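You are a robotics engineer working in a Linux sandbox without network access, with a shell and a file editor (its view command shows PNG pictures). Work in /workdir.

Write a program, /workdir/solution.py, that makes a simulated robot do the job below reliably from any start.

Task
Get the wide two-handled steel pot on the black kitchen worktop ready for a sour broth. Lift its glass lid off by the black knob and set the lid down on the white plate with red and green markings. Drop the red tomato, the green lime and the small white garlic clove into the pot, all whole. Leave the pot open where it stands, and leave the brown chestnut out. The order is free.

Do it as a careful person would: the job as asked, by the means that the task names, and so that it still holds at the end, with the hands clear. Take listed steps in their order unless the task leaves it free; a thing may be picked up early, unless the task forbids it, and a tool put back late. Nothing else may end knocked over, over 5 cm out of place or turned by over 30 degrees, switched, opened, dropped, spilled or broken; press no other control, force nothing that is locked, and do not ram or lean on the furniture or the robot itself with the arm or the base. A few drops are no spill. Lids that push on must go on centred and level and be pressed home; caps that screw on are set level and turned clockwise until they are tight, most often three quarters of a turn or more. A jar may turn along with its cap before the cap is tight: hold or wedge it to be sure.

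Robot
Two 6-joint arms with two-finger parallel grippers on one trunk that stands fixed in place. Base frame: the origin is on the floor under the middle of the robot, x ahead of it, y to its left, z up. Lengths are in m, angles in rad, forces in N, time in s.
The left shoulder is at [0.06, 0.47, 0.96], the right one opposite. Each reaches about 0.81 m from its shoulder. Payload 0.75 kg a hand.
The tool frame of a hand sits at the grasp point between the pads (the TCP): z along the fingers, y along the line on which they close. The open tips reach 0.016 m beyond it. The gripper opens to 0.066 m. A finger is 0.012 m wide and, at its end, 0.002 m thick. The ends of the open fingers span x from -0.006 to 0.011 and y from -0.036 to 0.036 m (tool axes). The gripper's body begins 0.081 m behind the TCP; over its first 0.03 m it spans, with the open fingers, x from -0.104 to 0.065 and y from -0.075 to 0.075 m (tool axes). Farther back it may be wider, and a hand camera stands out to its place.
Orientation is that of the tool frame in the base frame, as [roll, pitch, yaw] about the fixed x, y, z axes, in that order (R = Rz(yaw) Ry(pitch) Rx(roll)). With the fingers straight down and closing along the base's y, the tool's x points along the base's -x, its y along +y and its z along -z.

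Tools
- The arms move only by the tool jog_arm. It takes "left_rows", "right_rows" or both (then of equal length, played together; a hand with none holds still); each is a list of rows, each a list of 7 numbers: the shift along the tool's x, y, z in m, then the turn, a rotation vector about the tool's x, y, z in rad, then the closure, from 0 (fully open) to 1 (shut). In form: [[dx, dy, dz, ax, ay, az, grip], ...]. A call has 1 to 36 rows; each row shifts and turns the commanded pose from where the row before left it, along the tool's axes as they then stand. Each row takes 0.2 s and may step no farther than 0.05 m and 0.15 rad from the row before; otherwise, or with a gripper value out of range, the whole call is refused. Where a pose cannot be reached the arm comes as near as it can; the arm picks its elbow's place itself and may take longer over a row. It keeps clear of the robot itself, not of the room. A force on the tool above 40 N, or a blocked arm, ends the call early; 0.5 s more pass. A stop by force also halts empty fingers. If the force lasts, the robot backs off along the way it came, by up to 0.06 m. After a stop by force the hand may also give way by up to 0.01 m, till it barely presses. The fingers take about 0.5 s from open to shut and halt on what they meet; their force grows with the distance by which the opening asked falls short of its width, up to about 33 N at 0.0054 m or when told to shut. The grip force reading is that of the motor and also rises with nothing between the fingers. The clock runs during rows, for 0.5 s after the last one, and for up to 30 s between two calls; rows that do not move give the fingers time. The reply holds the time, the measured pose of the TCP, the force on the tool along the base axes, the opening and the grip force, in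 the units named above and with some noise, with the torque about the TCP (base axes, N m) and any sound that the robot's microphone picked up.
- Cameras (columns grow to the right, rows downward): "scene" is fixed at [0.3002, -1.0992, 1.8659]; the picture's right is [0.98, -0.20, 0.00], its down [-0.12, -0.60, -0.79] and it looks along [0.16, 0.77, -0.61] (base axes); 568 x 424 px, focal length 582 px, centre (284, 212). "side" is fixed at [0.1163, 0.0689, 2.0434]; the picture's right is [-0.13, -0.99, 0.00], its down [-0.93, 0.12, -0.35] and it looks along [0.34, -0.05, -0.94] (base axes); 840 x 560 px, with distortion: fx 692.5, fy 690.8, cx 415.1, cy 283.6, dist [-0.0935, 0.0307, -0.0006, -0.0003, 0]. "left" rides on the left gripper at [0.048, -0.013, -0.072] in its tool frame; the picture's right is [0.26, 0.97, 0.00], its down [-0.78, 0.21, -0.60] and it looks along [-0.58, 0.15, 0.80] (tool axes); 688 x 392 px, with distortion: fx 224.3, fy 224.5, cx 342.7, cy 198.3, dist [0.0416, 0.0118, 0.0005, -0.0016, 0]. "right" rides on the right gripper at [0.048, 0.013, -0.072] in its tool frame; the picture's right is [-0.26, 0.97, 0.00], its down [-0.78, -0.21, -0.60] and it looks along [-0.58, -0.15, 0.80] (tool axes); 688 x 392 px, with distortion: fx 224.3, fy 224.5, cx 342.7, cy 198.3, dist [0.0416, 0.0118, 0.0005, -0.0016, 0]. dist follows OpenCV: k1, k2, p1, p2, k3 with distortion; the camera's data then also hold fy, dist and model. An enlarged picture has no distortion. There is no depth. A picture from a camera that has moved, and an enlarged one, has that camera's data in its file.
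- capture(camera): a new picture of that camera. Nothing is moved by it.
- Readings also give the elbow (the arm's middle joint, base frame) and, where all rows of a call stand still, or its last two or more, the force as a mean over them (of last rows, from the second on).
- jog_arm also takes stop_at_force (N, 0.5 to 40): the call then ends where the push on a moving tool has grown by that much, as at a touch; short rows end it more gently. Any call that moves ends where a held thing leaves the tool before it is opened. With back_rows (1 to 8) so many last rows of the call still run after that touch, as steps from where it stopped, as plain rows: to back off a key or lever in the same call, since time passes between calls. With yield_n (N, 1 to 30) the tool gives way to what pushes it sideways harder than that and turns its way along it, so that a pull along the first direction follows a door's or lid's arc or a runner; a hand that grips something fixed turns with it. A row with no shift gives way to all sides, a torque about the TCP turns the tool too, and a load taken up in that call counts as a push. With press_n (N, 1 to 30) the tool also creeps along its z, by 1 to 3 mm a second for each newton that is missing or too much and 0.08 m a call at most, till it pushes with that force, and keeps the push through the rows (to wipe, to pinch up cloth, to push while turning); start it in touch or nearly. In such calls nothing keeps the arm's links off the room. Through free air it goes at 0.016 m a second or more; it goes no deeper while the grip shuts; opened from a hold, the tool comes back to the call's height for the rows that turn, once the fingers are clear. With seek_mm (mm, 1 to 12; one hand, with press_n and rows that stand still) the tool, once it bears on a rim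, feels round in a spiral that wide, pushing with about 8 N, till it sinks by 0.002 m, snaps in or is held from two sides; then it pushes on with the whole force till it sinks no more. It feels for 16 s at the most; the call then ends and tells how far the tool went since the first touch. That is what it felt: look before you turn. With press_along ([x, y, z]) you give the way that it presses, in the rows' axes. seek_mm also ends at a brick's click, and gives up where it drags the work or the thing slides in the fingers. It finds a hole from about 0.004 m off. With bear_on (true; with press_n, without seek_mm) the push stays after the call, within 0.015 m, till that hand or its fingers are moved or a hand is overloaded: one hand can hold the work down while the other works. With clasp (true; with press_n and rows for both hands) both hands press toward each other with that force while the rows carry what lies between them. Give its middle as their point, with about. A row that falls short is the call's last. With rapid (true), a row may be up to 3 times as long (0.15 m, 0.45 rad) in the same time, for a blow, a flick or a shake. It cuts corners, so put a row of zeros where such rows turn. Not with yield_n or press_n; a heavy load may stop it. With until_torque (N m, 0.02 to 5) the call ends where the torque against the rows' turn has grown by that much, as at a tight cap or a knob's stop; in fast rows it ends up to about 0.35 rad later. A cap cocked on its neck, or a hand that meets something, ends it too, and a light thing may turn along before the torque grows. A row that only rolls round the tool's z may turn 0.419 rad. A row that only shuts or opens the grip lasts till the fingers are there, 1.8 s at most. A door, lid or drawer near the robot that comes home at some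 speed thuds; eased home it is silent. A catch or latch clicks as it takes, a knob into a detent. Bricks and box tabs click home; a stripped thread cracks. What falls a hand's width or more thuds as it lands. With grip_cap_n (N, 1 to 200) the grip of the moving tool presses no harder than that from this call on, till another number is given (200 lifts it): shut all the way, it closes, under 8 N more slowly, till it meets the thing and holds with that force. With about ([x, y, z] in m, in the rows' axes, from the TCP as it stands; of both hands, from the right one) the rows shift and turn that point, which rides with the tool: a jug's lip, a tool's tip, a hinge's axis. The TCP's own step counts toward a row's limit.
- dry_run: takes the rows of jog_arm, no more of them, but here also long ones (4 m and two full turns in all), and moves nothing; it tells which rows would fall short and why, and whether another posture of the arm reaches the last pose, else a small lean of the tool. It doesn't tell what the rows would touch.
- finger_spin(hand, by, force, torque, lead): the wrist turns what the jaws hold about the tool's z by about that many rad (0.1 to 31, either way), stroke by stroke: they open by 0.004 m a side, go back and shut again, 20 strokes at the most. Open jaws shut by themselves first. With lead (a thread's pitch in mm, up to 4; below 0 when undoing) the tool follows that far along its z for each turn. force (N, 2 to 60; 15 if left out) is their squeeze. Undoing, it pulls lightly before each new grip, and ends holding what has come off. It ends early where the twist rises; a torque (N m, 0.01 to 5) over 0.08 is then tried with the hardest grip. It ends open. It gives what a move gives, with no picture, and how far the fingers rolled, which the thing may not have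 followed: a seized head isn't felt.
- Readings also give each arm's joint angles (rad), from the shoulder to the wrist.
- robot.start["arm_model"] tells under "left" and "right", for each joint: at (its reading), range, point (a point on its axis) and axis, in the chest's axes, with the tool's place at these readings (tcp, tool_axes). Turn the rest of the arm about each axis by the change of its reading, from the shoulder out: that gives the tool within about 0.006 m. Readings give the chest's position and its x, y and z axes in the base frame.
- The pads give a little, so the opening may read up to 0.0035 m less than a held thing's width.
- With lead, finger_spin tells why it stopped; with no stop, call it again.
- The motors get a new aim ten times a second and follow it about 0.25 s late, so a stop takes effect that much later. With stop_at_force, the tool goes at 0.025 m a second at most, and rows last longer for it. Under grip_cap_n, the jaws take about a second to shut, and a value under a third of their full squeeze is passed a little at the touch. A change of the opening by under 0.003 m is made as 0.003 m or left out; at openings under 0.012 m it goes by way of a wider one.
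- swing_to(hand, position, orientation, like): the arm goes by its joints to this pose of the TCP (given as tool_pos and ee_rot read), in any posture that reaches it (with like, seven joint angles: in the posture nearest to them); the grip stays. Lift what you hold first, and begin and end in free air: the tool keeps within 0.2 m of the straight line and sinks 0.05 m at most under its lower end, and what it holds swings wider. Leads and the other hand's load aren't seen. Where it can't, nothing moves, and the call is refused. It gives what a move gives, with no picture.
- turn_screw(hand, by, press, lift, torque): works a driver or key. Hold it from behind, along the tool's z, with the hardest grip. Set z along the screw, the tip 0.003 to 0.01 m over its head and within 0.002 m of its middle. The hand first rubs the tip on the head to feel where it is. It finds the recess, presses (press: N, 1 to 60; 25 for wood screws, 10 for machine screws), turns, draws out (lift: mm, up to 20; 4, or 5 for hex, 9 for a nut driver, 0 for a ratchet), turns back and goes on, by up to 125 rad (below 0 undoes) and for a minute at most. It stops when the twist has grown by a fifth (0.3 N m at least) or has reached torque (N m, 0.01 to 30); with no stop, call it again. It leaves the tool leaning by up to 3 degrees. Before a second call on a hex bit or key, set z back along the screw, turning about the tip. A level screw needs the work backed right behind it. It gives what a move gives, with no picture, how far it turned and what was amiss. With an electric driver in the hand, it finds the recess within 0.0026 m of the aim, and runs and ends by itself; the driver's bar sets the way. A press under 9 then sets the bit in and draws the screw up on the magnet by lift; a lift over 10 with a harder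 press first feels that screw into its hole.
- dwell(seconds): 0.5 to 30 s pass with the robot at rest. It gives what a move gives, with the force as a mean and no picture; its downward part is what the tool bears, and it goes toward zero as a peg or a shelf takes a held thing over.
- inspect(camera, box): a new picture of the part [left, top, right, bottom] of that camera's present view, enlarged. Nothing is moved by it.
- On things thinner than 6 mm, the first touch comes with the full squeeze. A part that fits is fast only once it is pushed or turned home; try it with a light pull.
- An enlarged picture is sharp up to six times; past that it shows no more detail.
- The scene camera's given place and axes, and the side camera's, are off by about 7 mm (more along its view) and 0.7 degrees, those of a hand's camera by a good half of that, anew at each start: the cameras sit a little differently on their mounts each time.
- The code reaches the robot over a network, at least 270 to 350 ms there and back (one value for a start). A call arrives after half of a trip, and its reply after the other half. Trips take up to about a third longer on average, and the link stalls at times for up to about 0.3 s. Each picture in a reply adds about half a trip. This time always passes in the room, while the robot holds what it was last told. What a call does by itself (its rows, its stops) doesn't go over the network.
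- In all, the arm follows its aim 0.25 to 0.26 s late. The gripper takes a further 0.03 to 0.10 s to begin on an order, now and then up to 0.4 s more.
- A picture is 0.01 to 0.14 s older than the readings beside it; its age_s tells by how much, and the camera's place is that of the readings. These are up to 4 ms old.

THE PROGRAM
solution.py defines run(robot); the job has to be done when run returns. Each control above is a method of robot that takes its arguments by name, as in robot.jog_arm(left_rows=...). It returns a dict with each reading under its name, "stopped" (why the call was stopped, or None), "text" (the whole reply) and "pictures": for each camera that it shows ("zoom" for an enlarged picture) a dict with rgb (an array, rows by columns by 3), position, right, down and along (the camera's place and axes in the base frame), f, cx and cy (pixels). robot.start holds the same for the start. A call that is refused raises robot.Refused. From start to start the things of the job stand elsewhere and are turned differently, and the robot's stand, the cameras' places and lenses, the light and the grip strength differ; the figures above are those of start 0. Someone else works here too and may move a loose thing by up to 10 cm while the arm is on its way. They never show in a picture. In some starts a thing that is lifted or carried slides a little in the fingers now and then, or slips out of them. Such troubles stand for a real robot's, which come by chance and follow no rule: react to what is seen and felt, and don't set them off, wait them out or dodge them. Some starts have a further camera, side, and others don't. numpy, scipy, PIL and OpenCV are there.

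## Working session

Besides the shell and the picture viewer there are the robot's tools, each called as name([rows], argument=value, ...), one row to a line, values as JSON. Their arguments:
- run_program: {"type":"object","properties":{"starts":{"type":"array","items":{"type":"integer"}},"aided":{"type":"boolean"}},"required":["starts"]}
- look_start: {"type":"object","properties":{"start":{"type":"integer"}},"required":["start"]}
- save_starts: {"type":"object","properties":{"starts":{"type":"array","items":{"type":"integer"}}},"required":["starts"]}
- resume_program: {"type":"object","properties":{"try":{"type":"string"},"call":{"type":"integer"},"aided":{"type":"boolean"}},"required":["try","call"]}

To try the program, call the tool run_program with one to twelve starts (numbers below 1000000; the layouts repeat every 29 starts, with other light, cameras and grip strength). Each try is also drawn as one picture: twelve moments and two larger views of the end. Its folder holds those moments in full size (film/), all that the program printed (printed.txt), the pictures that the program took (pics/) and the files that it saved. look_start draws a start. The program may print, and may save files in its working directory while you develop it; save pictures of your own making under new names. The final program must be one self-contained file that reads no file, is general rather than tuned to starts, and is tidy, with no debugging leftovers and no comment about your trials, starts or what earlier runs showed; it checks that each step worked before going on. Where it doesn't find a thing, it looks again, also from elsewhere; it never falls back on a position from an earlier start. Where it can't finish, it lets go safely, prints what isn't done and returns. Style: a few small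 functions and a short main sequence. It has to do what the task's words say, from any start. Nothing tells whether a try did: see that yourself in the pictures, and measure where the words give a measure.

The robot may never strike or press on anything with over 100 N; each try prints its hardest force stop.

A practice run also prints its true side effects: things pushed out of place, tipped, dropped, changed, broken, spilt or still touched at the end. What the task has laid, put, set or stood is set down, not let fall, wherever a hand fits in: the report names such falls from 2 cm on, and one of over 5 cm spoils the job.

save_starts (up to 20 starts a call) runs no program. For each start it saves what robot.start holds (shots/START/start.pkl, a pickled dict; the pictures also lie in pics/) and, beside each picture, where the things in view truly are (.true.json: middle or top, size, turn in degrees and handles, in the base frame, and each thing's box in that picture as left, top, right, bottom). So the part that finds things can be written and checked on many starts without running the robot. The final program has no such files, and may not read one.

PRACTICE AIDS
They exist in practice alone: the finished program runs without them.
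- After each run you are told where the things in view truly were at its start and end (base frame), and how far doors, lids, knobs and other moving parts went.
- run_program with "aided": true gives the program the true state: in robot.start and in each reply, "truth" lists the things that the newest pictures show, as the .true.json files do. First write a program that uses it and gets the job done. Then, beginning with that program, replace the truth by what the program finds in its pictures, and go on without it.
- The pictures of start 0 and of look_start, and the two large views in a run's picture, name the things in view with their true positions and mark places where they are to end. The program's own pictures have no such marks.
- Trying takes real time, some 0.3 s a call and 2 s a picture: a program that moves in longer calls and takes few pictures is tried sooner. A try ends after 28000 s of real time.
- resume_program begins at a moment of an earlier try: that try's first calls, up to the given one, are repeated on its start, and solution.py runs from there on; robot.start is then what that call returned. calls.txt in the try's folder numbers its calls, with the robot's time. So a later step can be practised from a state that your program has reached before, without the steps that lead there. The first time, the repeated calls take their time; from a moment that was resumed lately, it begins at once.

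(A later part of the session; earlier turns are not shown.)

```bash
cd /workdir; mkdir -p dev; cat > dev/common.py <<'E'
import pickle, json, glob, os, numpy as np
def load(s):
    d=pickle.load(open(f'/workdir/shots/{s}/start.pkl','rb'))
    T={}
    for f in glob.glob(f'/workdir/shots/{s}/pics/*.true.json'):
        for t in json.load(open(f))['things']: T.setdefault(t['name'],t)
    return d,T
def starts():
    return sorted(int(x) for x in os.listdir('/workdir/shots'))
E
cd dev; python3 -c "
from common import *
for s in starts():
    d,T=load(s)
    print(s, list(d['pictures']), d['chest position'], d['left_tool_pos'], np.round(d['pictures']['scene']['position'],2))
    for n in T:
        if 'dish' in n: continue
        t=T[n]; print('    ',n,t['centre'],t.get('size'),t.get('yaw'),t.get('tilt'),t.get('foot_top_z'))
"
```

```text
0 ['scene', 'right', 'left', 'side'] [-0.0, -0.0, 0.96] [0.3004, 0.4696, 1.158] [ 0.3  -1.1   1.87]
     steel pot lid [0.585, -0.148, 1.028] [0.194, 0.194, 0.058] -90.0 0 [0.999, 1.057]
     breakfast plate [0.59, -0.358, 0.931] [0.21, 0.2, 0.022] -90.0 0 [0.92, 0.942]
     tomato [0.622, 0.056, 0.944] [0.058, 0.058, 0.049] -145.0 0 [0.92, 0.969]
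     steel pot [0.585, -0.148, 0.962] [0.272, 0.19, 0.085] 0.0 0 [0.92, 1.005]
     lime [0.52, 0.159, 0.943] [0.059, 0.048, 0.046] -116.0 0 [0.92, 0.966]
     garlic clove [0.497, 0.397, 0.931] [0.018, 0.018, 0.022] -63.0 0 [0.92, 0.942]
1 ['scene', 'right', 'left', 'side'] [0.0001, 0.0, 0.9599] [0.3004, 0.4698, 1.158] [0.29 0.54 1.92]
     steel pot lid [0.6, -0.126, 1.028] [0.194, 0.194, 0.058] 93.0 0 [0.999, 1.057]
     breakfast plate [0.59, -0.376, 0.931] [0.21, 0.2, 0.022] -90.0 0 [0.92, 0.942]
     tomato [0.588, 0.054, 0.944] [0.058, 0.058, 0.049] -62.0 0 [0.92, 0.969]
     steel pot [0.6, -0.126, 0.962] [0.272, 0.19, 0.085] -177.0 0 [0.92, 1.005]
     lime [0.651, 0.253, 0.943] [0.059, 0.048, 0.046] -152.0 0 [0.92, 0.966]
     garlic clove [0.702, 0.34, 0.931] [0.018, 0.018, 0.022] 7.0 0 [0.92, 0.942]
2 ['scene', 'right', 'left', 'side'] [-0.0, 0.0001, 0.9598] [0.3005, 0.4699, 1.1583] [0.14 0.47 1.88]
     steel pot lid [0.585, -0.092, 1.028] [0.194, 0.194, 0.058] -90.0 0 [0.999, 1.057]
     breakfast plate [0.59, -0.302, 0.931] [0.21, 0.2, 0.022] -90.0 0 [0.92, 0.942]
     tomato [0.632, 0.062, 0.944] [0.058, 0.058, 0.049] 3.0 0 [0.92, 0.969]
     steel pot [0.585, -0.092, 0.962] [0.272, 0.19, 0.085] 0.0 0 [0.92, 1.005]
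     lime [0.543, 0.266, 0.943] [0.059, 0.048, 0.046] -151.0 0 [0.92, 0.966]
     garlic clove [0.547, 0.339, 0.931] [0.018, 0.018, 0.022] -90.0 0 [0.92, 0.942]
3 ['scene', 'right', 'left', 'side'] [-0.0001, -0.0002, 0.96] [0.3002, 0.4704, 1.1578] [ 0.46 -0.93  1.69]
     steel pot lid [0.585, -0.184, 1.028] [0.194, 0.194, 0.058] -90.0 0 [0.999, 1.057]
     breakfast plate [0.626, -0.432, 0.931] [0.21, 0.2, 0.022] 153.0 0 [0.92, 0.942]
     tomato [0.578, 0.032, 0.944] [0.058, 0.058, 0.049] 2.0 0 [0.92, 0.969]
     steel pot [0.585, -0.184, 0.962] [0.272, 0.19, 0.085] 0.0 0 [0.92, 1.005]
     lime [0.56, 0.166, 0.943] [0.059, 0.048, 0.046] -90.0 0 [0.92, 0.966]
     garlic clove [0.582, 0.428, 0.931] [0.018, 0.018, 0.022] 67.0 0 [0.92, 0.942]
     gas hob front left knob [0.605, 0.625, 0.94] None None None None
4 ['scene', 'right', 'left', 'side'] [-0.0, 0.0, 0.9598] [0.3002, 0.4704, 1.1581] [0.14 0.85 2.08]
     steel pot lid [0.664, -0.172, 1.028] [0.194, 0.194, 0.058] -84.0 0 [0.999, 1.057]
     breakfast plate [0.599, -0.418, 0.931] [0.21, 0.2, 0.022] -100.0 0 [0.92, 0.942]
     tomato [0.529, -0.001, 0.944] [0.058, 0.058, 0.049] -134.0 0 [0.92, 0.969]
     steel pot [0.664, -0.172, 0.962] [0.272, 0.19, 0.085] 6.0 0 [0.92, 1.005]
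     lime [0.64, 0.159, 0.943] [0.059, 0.048, 0.046] -96.0 0 [0.92, 0.966]
     garlic clove [0.679, 0.363, 0.931] [0.018, 0.018, 0.022] 55.0 0 [0.92, 0.942]
5 ['scene', 'right', 'left', 'side'] [0.0002, 0.0001, 0.96] [0.3001, 0.47, 1.158] [0.13 0.56 1.81]
     steel pot lid [0.613, -0.092, 1.028] [0.194, 0.194, 0.058] 82.0 0 [0.999, 1.057]
     breakfast plate [0.59, -0.345, 0.931] [0.21, 0.2, 0.022] -90.0 0 [0.92, 0.942]
     tomato [0.546, 0.13, 0.944] [0.058, 0.058, 0.049] 3.0 0 [0.92, 0.969]
     steel pot [0.613, -0.092, 0.962] [0.272, 0.19, 0.085] 172.0 0 [0.92, 1.005]
     lime [0.642, 0.113, 0.943] [0.059, 0.048, 0.046] 106.0 0 [0.92, 0.966]
     garlic clove [0.577, 0.244, 0.931] [0.018, 0.018, 0.022] -108.0 0 [0.92, 0.942]
6 ['scene', 'right', 'left', 'side'] [-0.0, 0.0, 0.9599] [0.3005, 0.4705, 1.1586] [-0.03 -0.52  1.79]
     steel pot lid [0.585, -0.148, 1.028] [0.194, 0.194, 0.058] -90.0 0 [0.999, 1.057]
     breakfast plate [0.59, -0.358, 0.931] [0.21, 0.2, 0.022] -90.0 0 [0.92, 0.942]
     tomato [0.581, 0.057, 0.944] [0.058, 0.058, 0.049] -101.0 0 [0.92, 0.969]
     steel pot [0.585, -0.148, 0.962] [0.272, 0.19, 0.085] 0.0 0 [0.92, 1.005]
     lime [0.535, 0.209, 0.943] [0.059, 0.048, 0.046] 147.0 0 [0.92, 0.966]
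     garlic clove [0.498, 0.347, 0.931] [0.018, 0.018, 0.022] -134.0 0 [0.92, 0.942]
7 ['scene', 'right', 'left', 'side'] [0.0001, 0.0001, 0.96] [0.2608, 0.1284, 1.1923] [0.56 0.68 1.66]
     steel pot lid [0.619, -0.086, 1.028] [0.194, 0.194, 0.058] 53.0 0 [0.999, 1.057]
     breakfast plate [0.59, -0.369, 0.931] [0.21, 0.2, 0.022] -90.0 0 [0.92, 0.942]
     tomato [0.575, 0.205, 0.944] [0.058, 0.058, 0.049] -140.0 0 [0.92, 0.969]
     steel pot [0.619, -0.086, 0.962] [0.272, 0.19, 0.085] 143.0 0 [0.92, 1.005]
     lime [0.685, 0.249, 0.943] [0.059, 0.048, 0.046] -146.0 0 [0.92, 0.966]
     garlic clove [0.617, 0.322, 0.931] [0.018, 0.018, 0.022] -152.0 0 [0.92, 0.942]
8 ['scene', 'right', 'left', 'side'] [-0.0001, 0.0001, 0.9601] [0.2652, 0.1192, 1.1912] [0.25 0.8  1.92]
     steel pot lid [0.656, -0.101, 1.028] [0.194, 0.194, 0.058] -77.0 0 [0.999, 1.057]
     breakfast plate [0.59, -0.35, 0.931] [0.21, 0.2, 0.022] -90.0 0 [0.92, 0.942]
     tomato [0.557, 0.093, 0.944] [0.058, 0.058, 0.049] 74.0 0 [0.92, 0.969]
     steel pot [0.656, -0.101, 0.962] [0.272, 0.19, 0.085] 13.0 0 [0.92, 1.005]
     lime [0.525, 0.196, 0.943] [0.059, 0.048, 0.046] -129.0 0 [0.92, 0.966]
     garlic clove [0.637, 0.253, 0.931] [0.018, 0.018, 0.022] -75.0 0 [0.92, 0.942]
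9 ['scene', 'right', 'left', 'side'] [0.0001, 0.0001, 0.9601] [0.2653, 0.1177, 1.1906] [0.2  0.67 1.56]
     steel pot lid [0.607, -0.09, 1.028] [0.194, 0.194, 0.058] -87.0 0 [0.999, 1.057]
     breakfast plate [0.59, -0.31, 0.931] [0.21, 0.2, 0.022] -90.0 0 [0.92, 0.942]
     tomato [0.627, 0.155, 0.944] [0.058, 0.058, 0.049] 162.0 0 [0.92, 0.969]
     steel pot [0.607, -0.09, 0.962] [0.272, 0.19, 0.085] 3.0 0 [0.92, 1.005]
     lime [0.626, 0.317, 0.943] [0.059, 0.048, 0.046] 100.0 0 [0.92, 0.966]
     garlic clove [0.502, 0.323, 0.931] [0.018, 0.018, 0.022] -10.0 0 [0.92, 0.942]
10 ['scene', 'right', 'left', 'side'] [-0.0, 0.0001, 0.9599] [0.3011, 0.4695, 1.1902] [0.43 0.59 1.94]
     steel pot lid [0.585, -0.141, 1.028] [0.194, 0.194, 0.058] -90.0 0 [0.999, 1.057]
     breakfast plate [0.61, -0.392, 0.931] [0.21, 0.2, 0.022] 16.0 0 [0.92, 0.942]
     tomato [0.592, 0.01, 0.944] [0.058, 0.058, 0.049] -102.0 0 [0.92, 0.969]
     steel pot [0.585, -0.141, 0.962] [0.272, 0.19, 0.085] 0.0 0 [0.92, 1.005]
     lime [0.519, 0.111, 0.943] [0.059, 0.048, 0.046] -51.0 0 [0.92, 0.966]
     garlic clove [0.6, 0.386, 0.931] [0.018, 0.018, 0.022] -86.0 0 [0.92, 0.942]
11 ['scene', 'right', 'left', 'side'] [-0.0001, -0.0001, 0.9599] [0.301, 0.4704, 1.1874] [0.25 0.55 1.96]
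     steel pot lid [0.616, -0.244, 1.028] [0.194, 0.194, 0.058] 87.0 0 [0.999, 1.057]
     breakfast plate [0.59, -0.463, 0.931] [0.21, 0.2, 0.022] -90.0 0 [0.92, 0.942]
     tomato [0.579, -0.002, 0.944] [0.058, 0.058, 0.049] 148.0 0 [0.92, 0.969]
     steel pot [0.616, -0.244, 0.962] [0.272, 0.19, 0.085] 177.0 0 [0.92, 1.005]
     lime [0.612, 0.084, 0.943] [0.059, 0.048, 0.046] -88.0 0 [0.92, 0.966]
     garlic clove [0.521, 0.251, 0.931] [0.018, 0.018, 0.022] -11.0 0 [0.92, 0.942]
12 ['scene', 'right', 'left', 'side'] [-0.0001, -0.0001, 0.9599] [0.3004, 0.4703, 1.1587] [0.59 0.76 1.74]
     steel pot lid [0.585, -0.16, 1.028] [0.194, 0.194, 0.058] -90.0 0 [0.999, 1.057]
     breakfast plate [0.59, -0.37, 0.931] [0.21, 0.2, 0.022] -90.0 0 [0.92, 0.942]
     tomato [0.557, 0.091, 0.944] [0.058, 0.058, 0.049] 127.0 0 [0.92, 0.969]
     steel pot [0.585, -0.16, 0.962] [0.272, 0.19, 0.085] 0.0 0 [0.92, 1.005]
     lime [0.611, 0.211, 0.943] [0.059, 0.048, 0.046] -101.0 0 [0.92, 0.966]
     garlic clove [0.63, 0.312, 0.931] [0.018, 0.018, 0.022] 95.0 0 [0.92, 0.942]
13 ['scene', 'right', 'left', 'side'] [-0.0002, 0.0001, 0.9601] [0.3003, 0.4703, 1.1582] [0.36 0.56 1.9 ]
     steel pot lid [0.636, -0.075, 1.028] [0.194, 0.194, 0.058] -80.0 0 [0.999, 1.057]
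     breakfast plate [0.602, -0.31, 0.931] [0.21, 0.2, 0.022] 1.0 0 [0.92, 0.942]
     tomato [0.608, 0.128, 0.944] [0.058, 0.058, 0.049] -6.0 0 [0.92, 0.969]
     steel pot [0.636, -0.075, 0.962] [0.272, 0.19, 0.085] 10.0 0 [0.92, 1.005]
     lime [0.577, 0.234, 0.943] [0.059, 0.048, 0.046] 28.0 0 [0.92, 0.966]
     garlic clove [0.614, 0.413, 0.931] [0.018, 0.018, 0.022] -138.0 0 [0.92, 0.942]
14 ['scene', 'right', 'left', 'side'] [0.0002, 0.0001, 0.96] [0.2653, 0.1179, 1.1909] [0.49 0.79 1.66]
     steel pot lid [0.637, -0.166, 1.028] [0.194, 0.194, 0.058] 88.0 0 [0.999, 1.057]
     breakfast plate [0.576, -0.408, 0.931] [0.21, 0.2, 0.022] -80.0 0 [0.92, 0.942]
     tomato [0.538, -0.005, 0.944] [0.058, 0.058, 0.049] -7.0 0 [0.92, 0.969]
     steel pot [0.637, -0.166, 0.962] [0.272, 0.19, 0.085] 178.0 0 [0.92, 1.005]
     lime [0.588, 0.077, 0.943] [0.059, 0.048, 0.046] -21.0 0 [0.92, 0.966]
     garlic clove [0.582, 0.407, 0.931] [0.018, 0.018, 0.022] -138.0 0 [0.92, 0.942]
15 ['scene', 'right', 'left', 'side'] [-0.0002, 0.0, 0.9599] [0.3008, 0.4702, 1.1898] [0.34 0.67 1.85]
     steel pot lid [0.662, -0.104, 1.028] [0.194, 0.194, 0.058] 85.0 0 [0.999, 1.057]
     breakfast plate [0.607, -0.326, 0.931] [0.21, 0.2, 0.022] -178.0 0 [0.92, 0.942]
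     tomato [0.511, 0.098, 0.944] [0.058, 0.058, 0.049] -110.0 0 [0.92, 0.969]
     steel pot [0.662, -0.104, 0.962] [0.272, 0.19, 0.085] 175.0 0 [0.92, 1.005]
     lime [0.629, 0.16, 0.943] [0.059, 0.048, 0.046] -180.0 0 [0.92, 0.966]
     garlic clove [0.512, 0.372, 0.931] [0.018, 0.018, 0.022] -86.0 0 [0.92, 0.942]
16 ['scene', 'right', 'left', 'side'] [-0.0001, 0.0, 0.9601] [0.2534, 0.1418, 1.1918] [0.56 0.68 1.73]
     steel pot lid [0.585, -0.028, 1.028] [0.194, 0.194, 0.058] -90.0 0 [0.999, 1.057]
     breakfast plate [0.599, -0.296, 0.931] [0.21, 0.2, 0.022] -45.0 0 [0.92, 0.942]
     tomato [0.549, 0.166, 0.944] [0.058, 0.058, 0.049] -146.0 0 [0.92, 0.969]
     steel pot [0.585, -0.028, 0.962] [0.272, 0.19, 0.085] 0.0 0 [0.92, 1.005]
     lime [0.56, 0.322, 0.943] [0.059, 0.048, 0.046] -90.0 0 [0.92, 0.966]
     garlic clove [0.644, 0.36, 0.931] [0.018, 0.018, 0.022] -15.0 0 [0.92, 0.942]
17 ['scene', 'right', 'left', 'side'] [-0.0, -0.0, 0.9599] [0.2595, 0.1293, 1.1921] [0.13 0.53 1.74]
     steel pot lid [0.686, -0.144, 1.028] [0.194, 0.194, 0.058] -99.0 0 [0.999, 1.057]
     breakfast plate [0.615, -0.419, 0.931] [0.21, 0.2, 0.022] -85.0 0 [0.92, 0.942]
     tomato [0.57, 0.105, 0.944] [0.058, 0.058, 0.049] 70.0 0 [0.92, 0.969]
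     steel pot [0.686, -0.144, 0.962] [0.272, 0.19, 0.085] -9.0 0 [0.92, 1.005]
     lime [0.56, 0.19, 0.943] [0.059, 0.048, 0.046] -90.0 0 [0.92, 0.966]
     garlic clove [0.606, 0.301, 0.931] [0.018, 0.018, 0.022] 131.0 0 [0.92, 0.942]
18 ['scene', 'right', 'left', 'side'] [0.0001, 0.0001, 0.96] [0.3027, 0.1834, 1.1925] [0.63 0.5  1.88]
     steel pot lid [0.602, 0.041, 1.028] [0.194, 0.194, 0.058] 96.0 0 [0.999, 1.057]
     breakfast plate [0.619, -0.28, 0.931] [0.21, 0.2, 0.022] -154.0 0 [0.92, 0.942]
     tomato [0.525, 0.217, 0.944] [0.058, 0.058, 0.049] 145.0 0 [0.92, 0.969]
     steel pot [0.602, 0.041, 0.962] [0.272, 0.19, 0.085] -174.0 0 [0.92, 1.005]
     lime [0.62, 0.271, 0.943] [0.059, 0.048, 0.046] 157.0 0 [0.92, 0.966]
     garlic clove [0.608, 0.372, 0.931] [0.018, 0.018, 0.022] -28.0 0 [0.92, 0.942]
19 ['scene', 'right', 'left', 'side'] [0.0002, 0.0, 0.96] [0.2985, 0.1925, 1.1922] [0.2  1.07 1.82]
     steel pot lid [0.602, 0.02, 1.028] [0.194, 0.194, 0.058] 115.0 0 [0.999, 1.057]
     breakfast plate [0.578, -0.272, 0.931] [0.21, 0.2, 0.022] -15.0 0 [0.92, 0.942]
     tomato [0.577, 0.227, 0.944] [0.058, 0.058, 0.049] 164.0 0 [0.92, 0.969]
     steel pot [0.602, 0.02, 0.962] [0.272, 0.19, 0.085] -155.0 0 [0.92, 1.005]
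     lime [0.56, 0.33, 0.943] [0.059, 0.048, 0.046] -90.0 0 [0.92, 0.966]
     garlic clove [0.645, 0.462, 0.931] [0.018, 0.018, 0.022] -160.0 0 [0.92, 0.942]
20 ['scene', 'right', 'left', 'side'] [-0.0001, 0.0, 0.96] [0.3008, 0.4696, 1.1905] [0.39 0.69 1.83]
     steel pot lid [0.585, -0.134, 1.028] [0.194, 0.194, 0.058] -90.0 0 [0.999, 1.057]
     breakfast plate [0.59, -0.344, 0.931] [0.21, 0.2, 0.022] -90.0 0 [0.92, 0.942]
     tomato [0.585, 0.083, 0.944] [0.058, 0.058, 0.049] -177.0 0 [0.92, 0.969]
     steel pot [0.585, -0.134, 0.962] [0.272, 0.19, 0.085] 0.0 0 [0.92, 1.005]
     lime [0.633, 0.156, 0.943] [0.059, 0.048, 0.046] -92.0 0 [0.92, 0.966]
     garlic clove [0.518, 0.272, 0.931] [0.018, 0.018, 0.022] -165.0 0 [0.92, 0.942]
21 ['scene', 'right', 'left', 'side'] [-0.0, 0.0, 0.96] [0.3013, 0.4703, 1.1886] [0.55 0.54 1.97]
     steel pot lid [0.585, -0.139, 1.028] [0.194, 0.194, 0.058] -90.0 0 [0.999, 1.057]
     breakfast plate [0.618, -0.405, 0.931] [0.21, 0.2, 0.022] -93.0 0 [0.92, 0.942]
     tomato [0.583, 0.061, 0.944] [0.058, 0.058, 0.049] 127.0 0 [0.92, 0.969]
     steel pot [0.585, -0.139, 0.962] [0.272, 0.19, 0.085] 0.0 0 [0.92, 1.005]
     lime [0.587, 0.178, 0.943] [0.059, 0.048, 0.046] 39.0 0 [0.92, 0.966]
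     garlic clove [0.599, 0.352, 0.931] [0.018, 0.018, 0.022] 179.0 0 [0.92, 0.942]
22 ['scene', 'right', 'left', 'side'] [-0.0, -0.0, 0.96] [0.3008, 0.4695, 1.1885] [0.37 0.56 1.97]
     steel pot lid [0.585, -0.214, 1.028] [0.194, 0.194, 0.058] -90.0 0 [0.999, 1.057]
     breakfast plate [0.605, -0.479, 0.931] [0.21, 0.2, 0.022] -57.0 0 [0.92, 0.942]
     tomato [0.641, -0.039, 0.944] [0.058, 0.058, 0.049] -97.0 0 [0.92, 0.969]
     steel pot [0.585, -0.214, 0.962] [0.272, 0.19, 0.085] 0.0 0 [0.92, 1.005]
     lime [0.551, 0.033, 0.943] [0.059, 0.048, 0.046] 141.0 0 [0.92, 0.966]
     garlic clove [0.62, 0.32, 0.931] [0.018, 0.018, 0.022] -61.0 0 [0.92, 0.942]
     gas hob front left knob [0.605, 0.625, 0.94] None None None None
23 ['scene', 'right', 'left', 'side'] [0.0, -0.0, 0.9599] [0.2541, 0.1404, 1.1921] [ 0.57 -0.72  1.73]
     steel pot lid [0.585, -0.073, 1.028] [0.194, 0.194, 0.058] -90.0 0 [0.999, 1.057]
     breakfast plate [0.602, -0.298, 0.931] [0.21, 0.2, 0.022] 1.0 0 [0.92, 0.942]
     tomato [0.663, 0.107, 0.944] [0.058, 0.058, 0.049] 36.0 0 [0.92, 0.969]
     steel pot [0.585, -0.073, 0.962] [0.272, 0.19, 0.085] 0.0 0 [0.92, 1.005]
     lime [0.562, 0.184, 0.943] [0.059, 0.048, 0.046] -142.0 0 [0.92, 0.966]
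     garlic clove [0.53, 0.334, 0.931] [0.018, 0.018, 0.022] -165.0 0 [0.92, 0.942]
24 ['scene', 'right', 'left', 'side'] [0.0, 0.0002, 0.96] [0.3009, 0.4702, 1.1896] [0.31 0.63 1.89]
     steel pot lid [0.656, -0.126, 1.028] [0.194, 0.194, 0.058] 3.0 0 [0.999, 1.057]
     breakfast plate [0.665, -0.417, 0.931] [0.21, 0.2, 0.022] 155.0 0 [0.92, 0.942]
     tomato [0.673, 0.111, 0.944] [0.058, 0.058, 0.049] 34.0 0 [0.92, 0.969]
     steel pot [0.656, -0.126, 0.962] [0.272, 0.19, 0.085] 93.0 0 [0.92, 1.005]
     lime [0.61, 0.217, 0.943] [0.059, 0.048, 0.046] -90.0 0 [0.92, 0.966]
     garlic clove [0.655, 0.374, 0.931] [0.018, 0.018, 0.022] 141.0 0 [0.92, 0.942]
25 ['scene', 'right', 'left', 'side'] [-0.0, 0.0001, 0.9601] [0.2943, 0.1978, 1.1921] [0.46 0.78 2.13]
     steel pot lid [0.594, 0.045, 1.028] [0.194, 0.194, 0.058] -172.0 0 [0.999, 1.057]
     breakfast plate [0.59, -0.245, 0.931] [0.21, 0.2, 0.022] -90.0 0 [0.92, 0.942]
     tomato [0.622, 0.237, 0.944] [0.058, 0.058, 0.049] -83.0 0 [0.92, 0.969]
     steel pot [0.594, 0.045, 0.962] [0.272, 0.19, 0.085] -82.0 0 [0.92, 1.005]
     lime [0.644, 0.323, 0.943] [0.059, 0.048, 0.046] 161.0 0 [0.92, 0.966]
     garlic clove [0.631, 0.391, 0.931] [0.018, 0.018, 0.022] 67.0 0 [0.92, 0.942]
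26 ['scene', 'right', 'left', 'side'] [-0.0, -0.0001, 0.9598] [0.3007, 0.4697, 1.1581] [0.61 0.7  1.86]
     steel pot lid [0.693, -0.149, 1.028] [0.194, 0.194, 0.058] -90.0 0 [0.999, 1.057]
     breakfast plate [0.642, -0.43, 0.931] [0.21, 0.2, 0.022] 137.0 0 [0.92, 0.942]
     tomato [0.636, 0.022, 0.944] [0.058, 0.058, 0.049] -177.0 0 [0.92, 0.969]
     steel pot [0.693, -0.149, 0.962] [0.272, 0.19, 0.085] 0.0 0 [0.92, 1.005]
     lime [0.634, 0.136, 0.943] [0.059, 0.048, 0.046] 153.0 0 [0.92, 0.966]
     garlic clove [0.654, 0.423, 0.931] [0.018, 0.018, 0.022] 114.0 0 [0.92, 0.942]
27 ['scene', 'right', 'left', 'side'] [0.0, -0.0001, 0.9601] [0.2589, 0.132, 1.1924] [0.26 1.01 1.84]
     steel pot lid [0.585, -0.057, 1.028] [0.194, 0.194, 0.058] -90.0 0 [0.999, 1.057]
     breakfast plate [0.59, -0.267, 0.931] [0.21, 0.2, 0.022] -90.0 0 [0.92, 0.942]
     tomato [0.516, 0.148, 0.944] [0.058, 0.058, 0.049] -169.0 0 [0.92, 0.969]
     steel pot [0.585, -0.057, 0.962] [0.272, 0.19, 0.085] 0.0 0 [0.92, 1.005]
     lime [0.61, 0.315, 0.943] [0.059, 0.048, 0.046] -86.0 0 [0.92, 0.966]
     garlic clove [0.592, 0.39, 0.931] [0.018, 0.018, 0.022] 108.0 0 [0.92, 0.942]
28 ['scene', 'right', 'left', 'side'] [-0.0003, 0.0001, 0.9601] [0.2558, 0.1385, 1.1925] [0.59 0.52 1.86]
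     steel pot lid [0.647, -0.043, 1.028] [0.194, 0.194, 0.058] -90.0 0 [0.999, 1.057]
     breakfast plate [0.571, -0.278, 0.931] [0.21, 0.2, 0.022] 89.0 0 [0.92, 0.942]
     tomato [0.569, 0.13, 0.944] [0.058, 0.058, 0.049] 165.0 0 [0.92, 0.969]
     steel pot [0.647, -0.043, 0.962] [0.272, 0.19, 0.085] 0.0 0 [0.92, 1.005]
     lime [0.531, 0.233, 0.943] [0.059, 0.048, 0.046] 93.0 0 [0.92, 0.966]
     garlic clove [0.596, 0.388, 0.931] [0.018, 0.018, 0.022] -88.0 0 [0.92, 0.942]
29 ['scene', 'right', 'left', 'side'] [0.0001, -0.0, 0.96] [0.3006, 0.4697, 1.1878] [0.17 0.45 1.98]
     steel pot lid [0.585, -0.148, 1.028] [0.194, 0.194, 0.058] -90.0 0 [0.999, 1.057]
     breakfast plate [0.59, -0.358, 0.931] [0.21, 0.2, 0.022] -90.0 0 [0.92, 0.942]
     tomato [0.622, 0.056, 0.944] [0.058, 0.058, 0.049] -145.0 0 [0.92, 0.969]
     steel pot [0.585, -0.148, 0.962] [0.272, 0.19, 0.085] 0.0 0 [0.92, 1.005]
     lime [0.52, 0.159, 0.943] [0.059, 0.048, 0.046] -116.0 0 [0.92, 0.966]
     garlic clove [0.497, 0.397, 0.931] [0.018, 0.018, 0.022] -63.0 0 [0.92, 0.942]
30 ['scene', 'right', 'left', 'side'] [-0.0, 0.0001, 0.9599] [0.3003, 0.4698, 1.1579] [0.27 0.7  1.77]
     steel pot lid [0.6, -0.126, 1.028] [0.194, 0.194, 0.058] 93.0 0 [0.999, 1.057]
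     breakfast plate [0.59, -0.376, 0.931] [0.21, 0.2, 0.022] -90.0 0 [0.92, 0.942]
     tomato [0.588, 0.054, 0.944] [0.058, 0.058, 0.049] -62.0 0 [0.92, 0.969]
     steel pot [0.6, -0.126, 0.962] [0.272, 0.19, 0.085] -177.0 0 [0.92, 1.005]
     lime [0.651, 0.253, 0.943] [0.059, 0.048, 0.046] -152.0 0 [0.92, 0.966]
     garlic clove [0.702, 0.34, 0.931] [0.018, 0.018, 0.022] 7.0 0 [0.92, 0.942]
31 ['scene', 'right', 'left', 'side'] [-0.0001, 0.0, 0.9601] [0.2662, 0.117, 1.1909] [0.51 0.7  1.6 ]
     steel pot lid [0.585, -0.092, 1.028] [0.194, 0.194, 0.058] -90.0 0 [0.999, 1.057]
     breakfast plate [0.59, -0.302, 0.931] [0.21, 0.2, 0.022] -90.0 0 [0.92, 0.942]
     tomato [0.632, 0.062, 0.944] [0.058, 0.058, 0.049] 3.0 0 [0.92, 0.969]
     steel pot [0.585, -0.092, 0.962] [0.272, 0.19, 0.085] 0.0 0 [0.92, 1.005]
     lime [0.543, 0.266, 0.943] [0.059, 0.048, 0.046] -151.0 0 [0.92, 0.966]
     garlic clove [0.547, 0.339, 0.931] [0.018, 0.018, 0.022] -90.0 0 [0.92, 0.942]
32 ['scene', 'right', 'left', 'side'] [-0.0, -0.0001, 0.9601] [0.3004, 0.4705, 1.1578] [0.42 0.68 1.87]
     steel pot lid [0.585, -0.184, 1.028] [0.194, 0.194, 0.058] -90.0 0 [0.999, 1.057]
     breakfast plate [0.626, -0.432, 0.931] [0.21, 0.2, 0.022] 153.0 0 [0.92, 0.942]
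     tomato [0.578, 0.032, 0.944] [0.058, 0.058, 0.049] 2.0 0 [0.92, 0.969]
     steel pot [0.585, -0.184, 0.962] [0.272, 0.19, 0.085] 0.0 0 [0.92, 1.005]
     lime [0.56, 0.166, 0.943] [0.059, 0.048, 0.046] -90.0 0 [0.92, 0.966]
     garlic clove [0.582, 0.428, 0.931] [0.018, 0.018, 0.022] 67.0 0 [0.92, 0.942]
     gas hob front left knob [0.605, 0.625, 0.94] None None None None
33 ['scene', 'right', 'left', 'side'] [-0.0001, -0.0001, 0.9601] [0.3009, 0.4701, 1.1894] [0.52 0.6  1.96]
     steel pot lid [0.664, -0.172, 1.028] [0.194, 0.194, 0.058] -84.0 0 [0.999, 1.057]
     breakfast plate [0.599, -0.418, 0.931] [0.21, 0.2, 0.022] -100.0 0 [0.92, 0.942]
     tomato [0.529, -0.001, 0.944] [0.058, 0.058, 0.049] -134.0 0 [0.92, 0.969]
     steel pot [0.664, -0.172, 0.962] [0.272, 0.19, 0.085] 6.0 0 [0.92, 1.005]
     lime [0.64, 0.159, 0.943] [0.059, 0.048, 0.046] -96.0 0 [0.92, 0.966]
     garlic clove [0.679, 0.363, 0.931] [0.018, 0.018, 0.022] 55.0 0 [0.92, 0.942]
34 ['scene', 'right', 'left', 'side'] [0.0, 0.0001, 0.96] [0.3001, 0.4698, 1.1579] [ 0.17 -0.51  1.88]
     steel pot lid [0.613, -0.092, 1.028] [0.194, 0.194, 0.058] 82.0 0 [0.999, 1.057]
     breakfast plate [0.59, -0.345, 0.931] [0.21, 0.2, 0.022] -90.0 0 [0.92, 0.942]
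     tomato [0.546, 0.13, 0.944] [0.058, 0.058, 0.049] 3.0 0 [0.92, 0.969]
     steel pot [0.613, -0.092, 0.962] [0.272, 0.19, 0.085] 172.0 0 [0.92, 1.005]
     lime [0.642, 0.113, 0.943] [0.059, 0.048, 0.046] 106.0 0 [0.92, 0.966]
     garlic clove [0.577, 0.244, 0.931] [0.018, 0.018, 0.022] -108.0 0 [0.92, 0.942]
35 ['scene', 'right', 'left', 'side'] [0.0001, -0.0001, 0.9601] [0.3002, 0.4706, 1.1588] [ 0.58 -0.78  1.73]
     steel pot lid [0.585, -0.148, 1.028] [0.194, 0.194, 0.058] -90.0 0 [0.999, 1.057]
     breakfast plate [0.59, -0.358, 0.931] [0.21, 0.2, 0.022] -90.0 0 [0.92, 0.942]
     tomato [0.581, 0.057, 0.944] [0.058, 0.058, 0.049] -101.0 0 [0.92, 0.969]
     steel pot [0.585, -0.148, 0.962] [0.272, 0.19, 0.085] 0.0 0 [0.92, 1.005]
     lime [0.535, 0.209, 0.943] [0.059, 0.048, 0.046] 147.0 0 [0.92, 0.966]
     garlic clove [0.498, 0.347, 0.931] [0.018, 0.018, 0.022] -134.0 0 [0.92, 0.942]
36 ['scene', 'right', 'left', 'side'] [0.0001, 0.0, 0.96] [0.2611, 0.1272, 1.192] [0.16 0.89 1.88]
     steel pot lid [0.619, -0.086, 1.028] [0.194, 0.194, 0.058] 53.0 0 [0.999, 1.057]
     breakfast plate [0.59, -0.369, 0.931] [0.21, 0.2, 0.022] -90.0 0 [0.92, 0.942]
     tomato [0.575, 0.205, 0.944] [0.058, 0.058, 0.049] -140.0 0 [0.92, 0.969]
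     steel pot [0.619, -0.086, 0.962] [0.272, 0.19, 0.085] 143.0 0 [0.92, 1.005]
     lime [0.685, 0.249, 0.943] [0.059, 0.048, 0.046] -146.0 0 [0.92, 0.966]
     garlic clove [0.617, 0.322, 0.931] [0.018, 0.018, 0.022] -152.0 0 [0.92, 0.942]
37 ['scene', 'right', 'left', 'side'] [0.0001, -0.0001, 0.9599] [0.2999, 0.4694, 1.1582] [0.66 0.73 1.77]
     steel pot lid [0.656, -0.101, 1.028] [0.194, 0.194, 0.058] -77.0 0 [0.999, 1.057]
     breakfast plate [0.59, -0.35, 0.931] [0.21, 0.2, 0.022] -90.0 0 [0.92, 0.942]
     tomato [0.557, 0.093, 0.944] [0.058, 0.058, 0.049] 74.0 0 [0.92, 0.969]
     steel pot [0.656, -0.101, 0.962] [0.272, 0.19, 0.085] 13.0 0 [0.92, 1.005]
     lime [0.525, 0.196, 0.943] [0.059, 0.048, 0.046] -129.0 0 [0.92, 0.966]
     garlic clove [0.637, 0.253, 0.931] [0.018, 0.018, 0.022] -75.0 0 [0.92, 0.942]
38 ['scene', 'right', 'left', 'side'] [-0.0001, 0.0001, 0.9599] [0.2998, 0.1894, 1.1921] [0.2  0.37 1.86]
     steel pot lid [0.607, -0.09, 1.028] [0.194, 0.194, 0.058] -87.0 0 [0.999, 1.057]
     breakfast plate [0.59, -0.31, 0.931] [0.21, 0.2, 0.022] -90.0 0 [0.92, 0.942]
     tomato [0.627, 0.155, 0.944] [0.058, 0.058, 0.049] 162.0 0 [0.92, 0.969]
     steel pot [0.607, -0.09, 0.962] [0.272, 0.19, 0.085] 3.0 0 [0.92, 1.005]
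     lime [0.626, 0.317, 0.943] [0.059, 0.048, 0.046] 100.0 0 [0.92, 0.966]
     garlic clove [0.502, 0.323, 0.931] [0.018, 0.018, 0.022] -10.0 0 [0.92, 0.942]
39 ['scene', 'right', 'left', 'side'] [0.0002, 0.0, 0.96] [0.2618, 0.1259, 1.1918] [0.11 0.42 1.91]
     steel pot lid [0.585, -0.141, 1.028] [0.194, 0.194, 0.058] -90.0 0 [0.999, 1.057]
     breakfast plate [0.61, -0.392, 0.931] [0.21, 0.2, 0.022] 16.0 0 [0.92, 0.942]
     tomato [0.592, 0.01, 0.944] [0.058, 0.058, 0.049] -102.0 0 [0.92, 0.969]
     steel pot [0.585, -0.141, 0.962] [0.272, 0.19, 0.085] 0.0 0 [0.92, 1.005]
     lime [0.519, 0.111, 0.943] [0.059, 0.048, 0.046] -51.0 0 [0.92, 0.966]
     garlic clove [0.6, 0.386, 0.931] [0.018, 0.018, 0.022] -86.0 0 [0.92, 0.942]
```

```bash
cd /workdir/dev; cat > mont.py <<'E'
from common import *
import cv2, sys
def mont(ims, cols, w):
    out=[]
    h=int(w*0.7)
    for lab,im in ims:
        s=min(w/im.shape[1],h/im.shape[0])
        r=cv2.resize(im,None,fx=s,fy=s,interpolation=cv2.INTER_AREA if s<1 else cv2.INTER_CUBIC)
        c=np.zeros((h,w,3),np.uint8); c[:r.shape[0],:r.shape[1]]=r[:h,:w]
        cv2.putText(c,str(lab),(4,18),0,0.6,(0,255,255),2)
        out.append(c)
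    while len(out)%cols: out.append(np.zeros_like(out[0]))
    return np.vstack([np.hstack(out[i:i+cols]) for i in range(0,len(out),cols)])
if __name__=='__main__':
    cam=sys.argv[1]; ss=eval(sys.argv[2])
    m=mont([(s,load(s)[0]['pictures'][cam]['rgb']) for s in ss],int(sys.argv[3]),int(sys.argv[4]))
    cv2.imwrite('/tmp/m_%s.png'%cam,m[:,:,::-1])
E
python3 mont.py scene "range(1,13)" 3 560; python3 mont.py side "range(1,13)" 3 560
python3 -c "
from common import *
for s in starts():
    d,T=load(s)
    print(s,[(c,p['rgb'].shape[:2],p['f'],np.round(p['position'],2).tolist()) for c,p in d['pictures'].items() if c in('scene','side')],[(p['rgb'].shape[:2],p['f']) for c,p in d['pictures'].items() if c in('left',)], np.round(d['left_ee_rot'],2), np.round(d['right_tool_pos'],2))
"
```

```text
0 [('scene', (424, 568), 582.5, [0.3, -1.1, 1.87]), ('side', (560, 840), 692.5, [0.12, 0.07, 2.04])] [((392, 688), 224.3)] [-3.14 -0.    3.14] [ 0.3  -0.47  1.16]
1 [('scene', (424, 568), 541.1, [0.29, 0.54, 1.92]), ('side', (560, 840), 679.1, [0.41, -0.07, 2.11])] [((392, 688), 224.3)] [ 3.14 -0.01 -3.14] [ 0.3  -0.47  1.16]
2 [('scene', (424, 568), 510.4, [0.14, 0.47, 1.88]), ('side', (560, 840), 692.5, [0.62, 0.01, 2.09])] [((392, 688), 224.3)] [ 3.14 -0.01 -3.14] [ 0.3  -0.47  1.16]
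3 [('scene', (424, 568), 430.4, [0.46, -0.93, 1.69]), ('side', (560, 840), 521.3, [0.34, -0.36, 2.11])] [((392, 688), 224.3)] [-3.14 -0.01  3.14] [ 0.3  -0.47  1.16]
4 [('scene', (424, 568), 582.5, [0.14, 0.85, 2.08]), ('side', (560, 840), 622.6, [0.59, 0.03, 2.14])] [((392, 688), 224.3)] [-3.14 -0.01  3.14] [ 0.3  -0.47  1.16]
5 [('scene', (424, 568), 582.5, [0.13, 0.56, 1.81]), ('side', (560, 840), 692.5, [0.16, -0.02, 2.03])] [((392, 688), 224.3)] [-3.14 -0.   -3.14] [ 0.3  -0.47  1.16]
6 [('scene', (424, 568), 553.1, [-0.03, -0.52, 1.79]), ('side', (560, 840), 692.5, [0.56, 0.0, 2.11])] [((392, 688), 224.3)] [-3.14 -0.01 -3.14] [ 0.3  -0.47  1.16]
7 [('scene', (424, 568), 445.8, [0.56, 0.68, 1.66]), ('side', (560, 840), 625.8, [0.63, -0.07, 2.05])] [((392, 688), 224.3)] [ 3.13 -0.    3.14] [ 0.3  -0.47  1.16]
8 [('scene', (424, 568), 582.5, [0.25, 0.8, 1.92]), ('side', (560, 840), 603.7, [0.4, 0.05, 1.99])] [((392, 688), 224.3)] [ 3.13 -0.01 -3.14] [ 0.3  -0.47  1.16]
9 [('scene', (424, 568), 466.4, [0.2, 0.67, 1.56]), ('side', (560, 840), 589.1, [0.58, 0.1, 2.01])] [((392, 688), 224.3)] [ 3.14 -0.01  3.14] [ 0.3  -0.47  1.16]
10 [('scene', (424, 568), 394.4, [0.43, 0.59, 1.94]), ('side', (560, 840), 692.5, [0.29, -0.02, 2.17])] [((392, 688), 224.3)] [ 3.14 -0.01 -3.14] [ 0.25 -0.66  1.19]
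11 [('scene', (424, 568), 484.3, [0.25, 0.55, 1.96]), ('side', (560, 840), 692.5, [0.08, -0.19, 2.13])] [((392, 688), 224.3)] [ 3.14 -0.01  3.14] [ 0.22 -0.69  1.18]
12 [('scene', (424, 568), 498.2, [0.59, 0.76, 1.74]), ('side', (560, 840), 692.5, [0.3, 0.08, 2.09])] [((392, 688), 224.3)] [-3.14 -0.   -3.14] [ 0.3  -0.47  1.16]
13 [('scene', (424, 568), 448.9, [0.36, 0.56, 1.9]), ('side', (560, 840), 692.5, [0.23, -0.07, 2.05])] [((392, 688), 224.3)] [-3.14 -0.01 -3.14] [ 0.3  -0.47  1.16]
14 [('scene', (424, 568), 423.5, [0.49, 0.79, 1.66]), ('side', (560, 840), 497.3, [0.44, -0.18, 2.18])] [((392, 688), 224.3)] [ 3.13 -0.    3.14] [ 0.24 -0.67  1.18]
15 [('scene', (424, 568), 429.8, [0.34, 0.67, 1.85]), ('side', (560, 840), 517.9, [0.57, -0.29, 2.18])] [((392, 688), 224.3)] [ 3.14 -0.01  3.14] [ 0.26 -0.65  1.19]
16 [('scene', (424, 568), 446.6, [0.56, 0.68, 1.73]), ('side', (560, 840), 692.5, [0.25, 0.02, 2.04])] [((392, 688), 224.3)] [ 3.13 -0.01  3.14] [ 0.3  -0.47  1.16]
17 [('scene', (424, 568), 506.5, [0.13, 0.53, 1.74]), ('side', (560, 840), 692.5, [0.18, -0.06, 2.07])] [((392, 688), 224.3)] [ 3.13 -0.    3.14] [ 0.25 -0.66  1.18]
18 [('scene', (424, 568), 426.5, [0.63, 0.5, 1.88]), ('side', (560, 840), 692.5, [0.27, -0.11, 2.02])] [((392, 688), 224.3)] [ 3.14 -0.01 -3.14] [ 0.3  -0.47  1.16]
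19 [('scene', (424, 568), 582.5, [0.2, 1.07, 1.82]), ('side', (560, 840), 465.8, [0.6, 0.37, 2.02])] [((392, 688), 224.3)] [ 3.13 -0.01  3.14] [ 0.3  -0.47  1.16]
20 [('scene', (424, 568), 544.9, [0.39, 0.69, 1.83]), ('side', (560, 840), 692.5, [0.12, 0.1, 2.1])] [((392, 688), 224.3)] [ 3.14 -0.01 -3.14] [ 0.25 -0.66  1.19]
21 [('scene', (424, 568), 449.1, [0.55, 0.54, 1.97]), ('side', (560, 840), 692.5, [0.51, -0.02, 2.19])] [((392, 688), 224.3)] [-3.14 -0.    3.14] [ 0.25 -0.66  1.18]
22 [('scene', (424, 568), 437.1, [0.37, 0.56, 1.97]), ('side', (560, 840), 683.1, [0.1, -0.14, 2.14])] [((392, 688), 224.3)] [ 3.14 -0.01 -3.14] [ 0.23 -0.68  1.18]
23 [('scene', (424, 568), 413.8, [0.57, -0.72, 1.73]), ('side', (560, 840), 608.0, [0.58, -0.03, 2.02])] [((392, 688), 224.3)] [ 3.13 -0.   -3.14] [ 0.3  -0.47  1.16]
24 [('scene', (424, 568), 467.0, [0.31, 0.63, 1.89]), ('side', (560, 840), 692.5, [0.13, -0.17, 2.12])] [((392, 688), 224.3)] [ 3.14 -0.   -3.14] [ 0.26 -0.65  1.19]
25 [('scene', (424, 568), 558.6, [0.46, 0.78, 2.13]), ('side', (560, 840), 692.5, [0.32, 0.04, 2.05])] [((392, 688), 224.3)] [ 3.13 -0.01  3.14] [ 0.3  -0.47  1.16]
26 [('scene', (424, 568), 415.3, [0.61, 0.7, 1.86]), ('side', (560, 840), 678.9, [0.37, 0.01, 2.16])] [((392, 688), 224.3)] [ 3.14 -0.01 -3.14] [ 0.3  -0.47  1.16]
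27 [('scene', (424, 568), 582.5, [0.26, 1.01, 1.84]), ('side', (560, 840), 692.5, [0.3, -0.01, 2.04])] [((392, 688), 224.3)] [ 3.13 -0.   -3.14] [ 0.3  -0.47  1.16]
28 [('scene', (424, 568), 427.8, [0.59, 0.52, 1.86]), ('side', (560, 840), 692.5, [0.24, 0.03, 2.02])] [((392, 688), 224.3)] [ 3.13 -0.    3.14] [ 0.3  -0.47  1.16]
29 [('scene', (424, 568), 397.6, [0.17, 0.45, 1.98]), ('side', (560, 840), 511.8, [0.47, -0.28, 2.17])] [((392, 688), 224.3)] [ 3.14 -0.01  3.14] [ 0.26 -0.66  1.18]
30 [('scene', (424, 568), 565.7, [0.27, 0.7, 1.77]), ('side', (560, 840), 692.5, [0.37, 0.03, 2.1])] [((392, 688), 224.3)] [ 3.14 -0.01 -3.14] [ 0.3  -0.47  1.16]
31 [('scene', (424, 568), 431.7, [0.51, 0.7, 1.6]), ('side', (560, 840), 661.7, [0.26, -0.12, 2.0])] [((392, 688), 224.3)] [3.14 0.   3.14] [ 0.3  -0.47  1.16]
32 [('scene', (424, 568), 412.7, [0.42, 0.68, 1.87]), ('side', (560, 840), 675.3, [0.18, -0.0, 2.11])] [((392, 688), 224.3)] [ 3.14 -0.01  3.14] [ 0.3  -0.47  1.16]
33 [('scene', (424, 568), 445.4, [0.52, 0.6, 1.96]), ('side', (560, 840), 498.9, [0.52, -0.4, 2.17])] [((392, 688), 224.3)] [-3.14 -0.   -3.14] [ 0.25 -0.67  1.19]
34 [('scene', (424, 568), 544.3, [0.17, -0.51, 1.88]), ('side', (560, 840), 610.0, [0.56, 0.08, 2.1])] [((392, 688), 224.3)] [ 3.14 -0.01 -3.14] [ 0.3  -0.47  1.16]
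35 [('scene', (424, 568), 396.8, [0.58, -0.78, 1.73]), ('side', (560, 840), 558.8, [0.51, 0.2, 2.1])] [((392, 688), 224.3)] [ 3.14 -0.   -3.14] [ 0.3  -0.47  1.16]
36 [('scene', (424, 568), 582.5, [0.16, 0.89, 1.88]), ('side', (560, 840), 673.6, [0.2, 0.05, 1.99])] [((392, 688), 224.3)] [ 3.13 -0.    3.14] [ 0.3  -0.47  1.16]
37 [('scene', (424, 568), 564.0, [0.66, 0.73, 1.77]), ('side', (560, 840), 667.5, [0.38, 0.07, 2.09])] [((392, 688), 224.3)] [ 3.14 -0.01  3.14] [ 0.3  -0.47  1.16]
38 [('scene', (424, 568), 427.9, [0.2, 0.37, 1.86]), ('side', (560, 840), 612.3, [0.22, -0.24, 1.97])] [((392, 688), 224.3)] [ 3.14 -0.01  3.14] [ 0.3  -0.47  1.16]
39 [('scene', (424, 568), 487.4, [0.11, 0.42, 1.91]), ('side', (560, 840), 659.8, [0.56, 0.0, 2.12])] [((392, 688), 224.3)] [ 3.13 -0.   -3.14] [ 0.3  -0.47  1.16]
```

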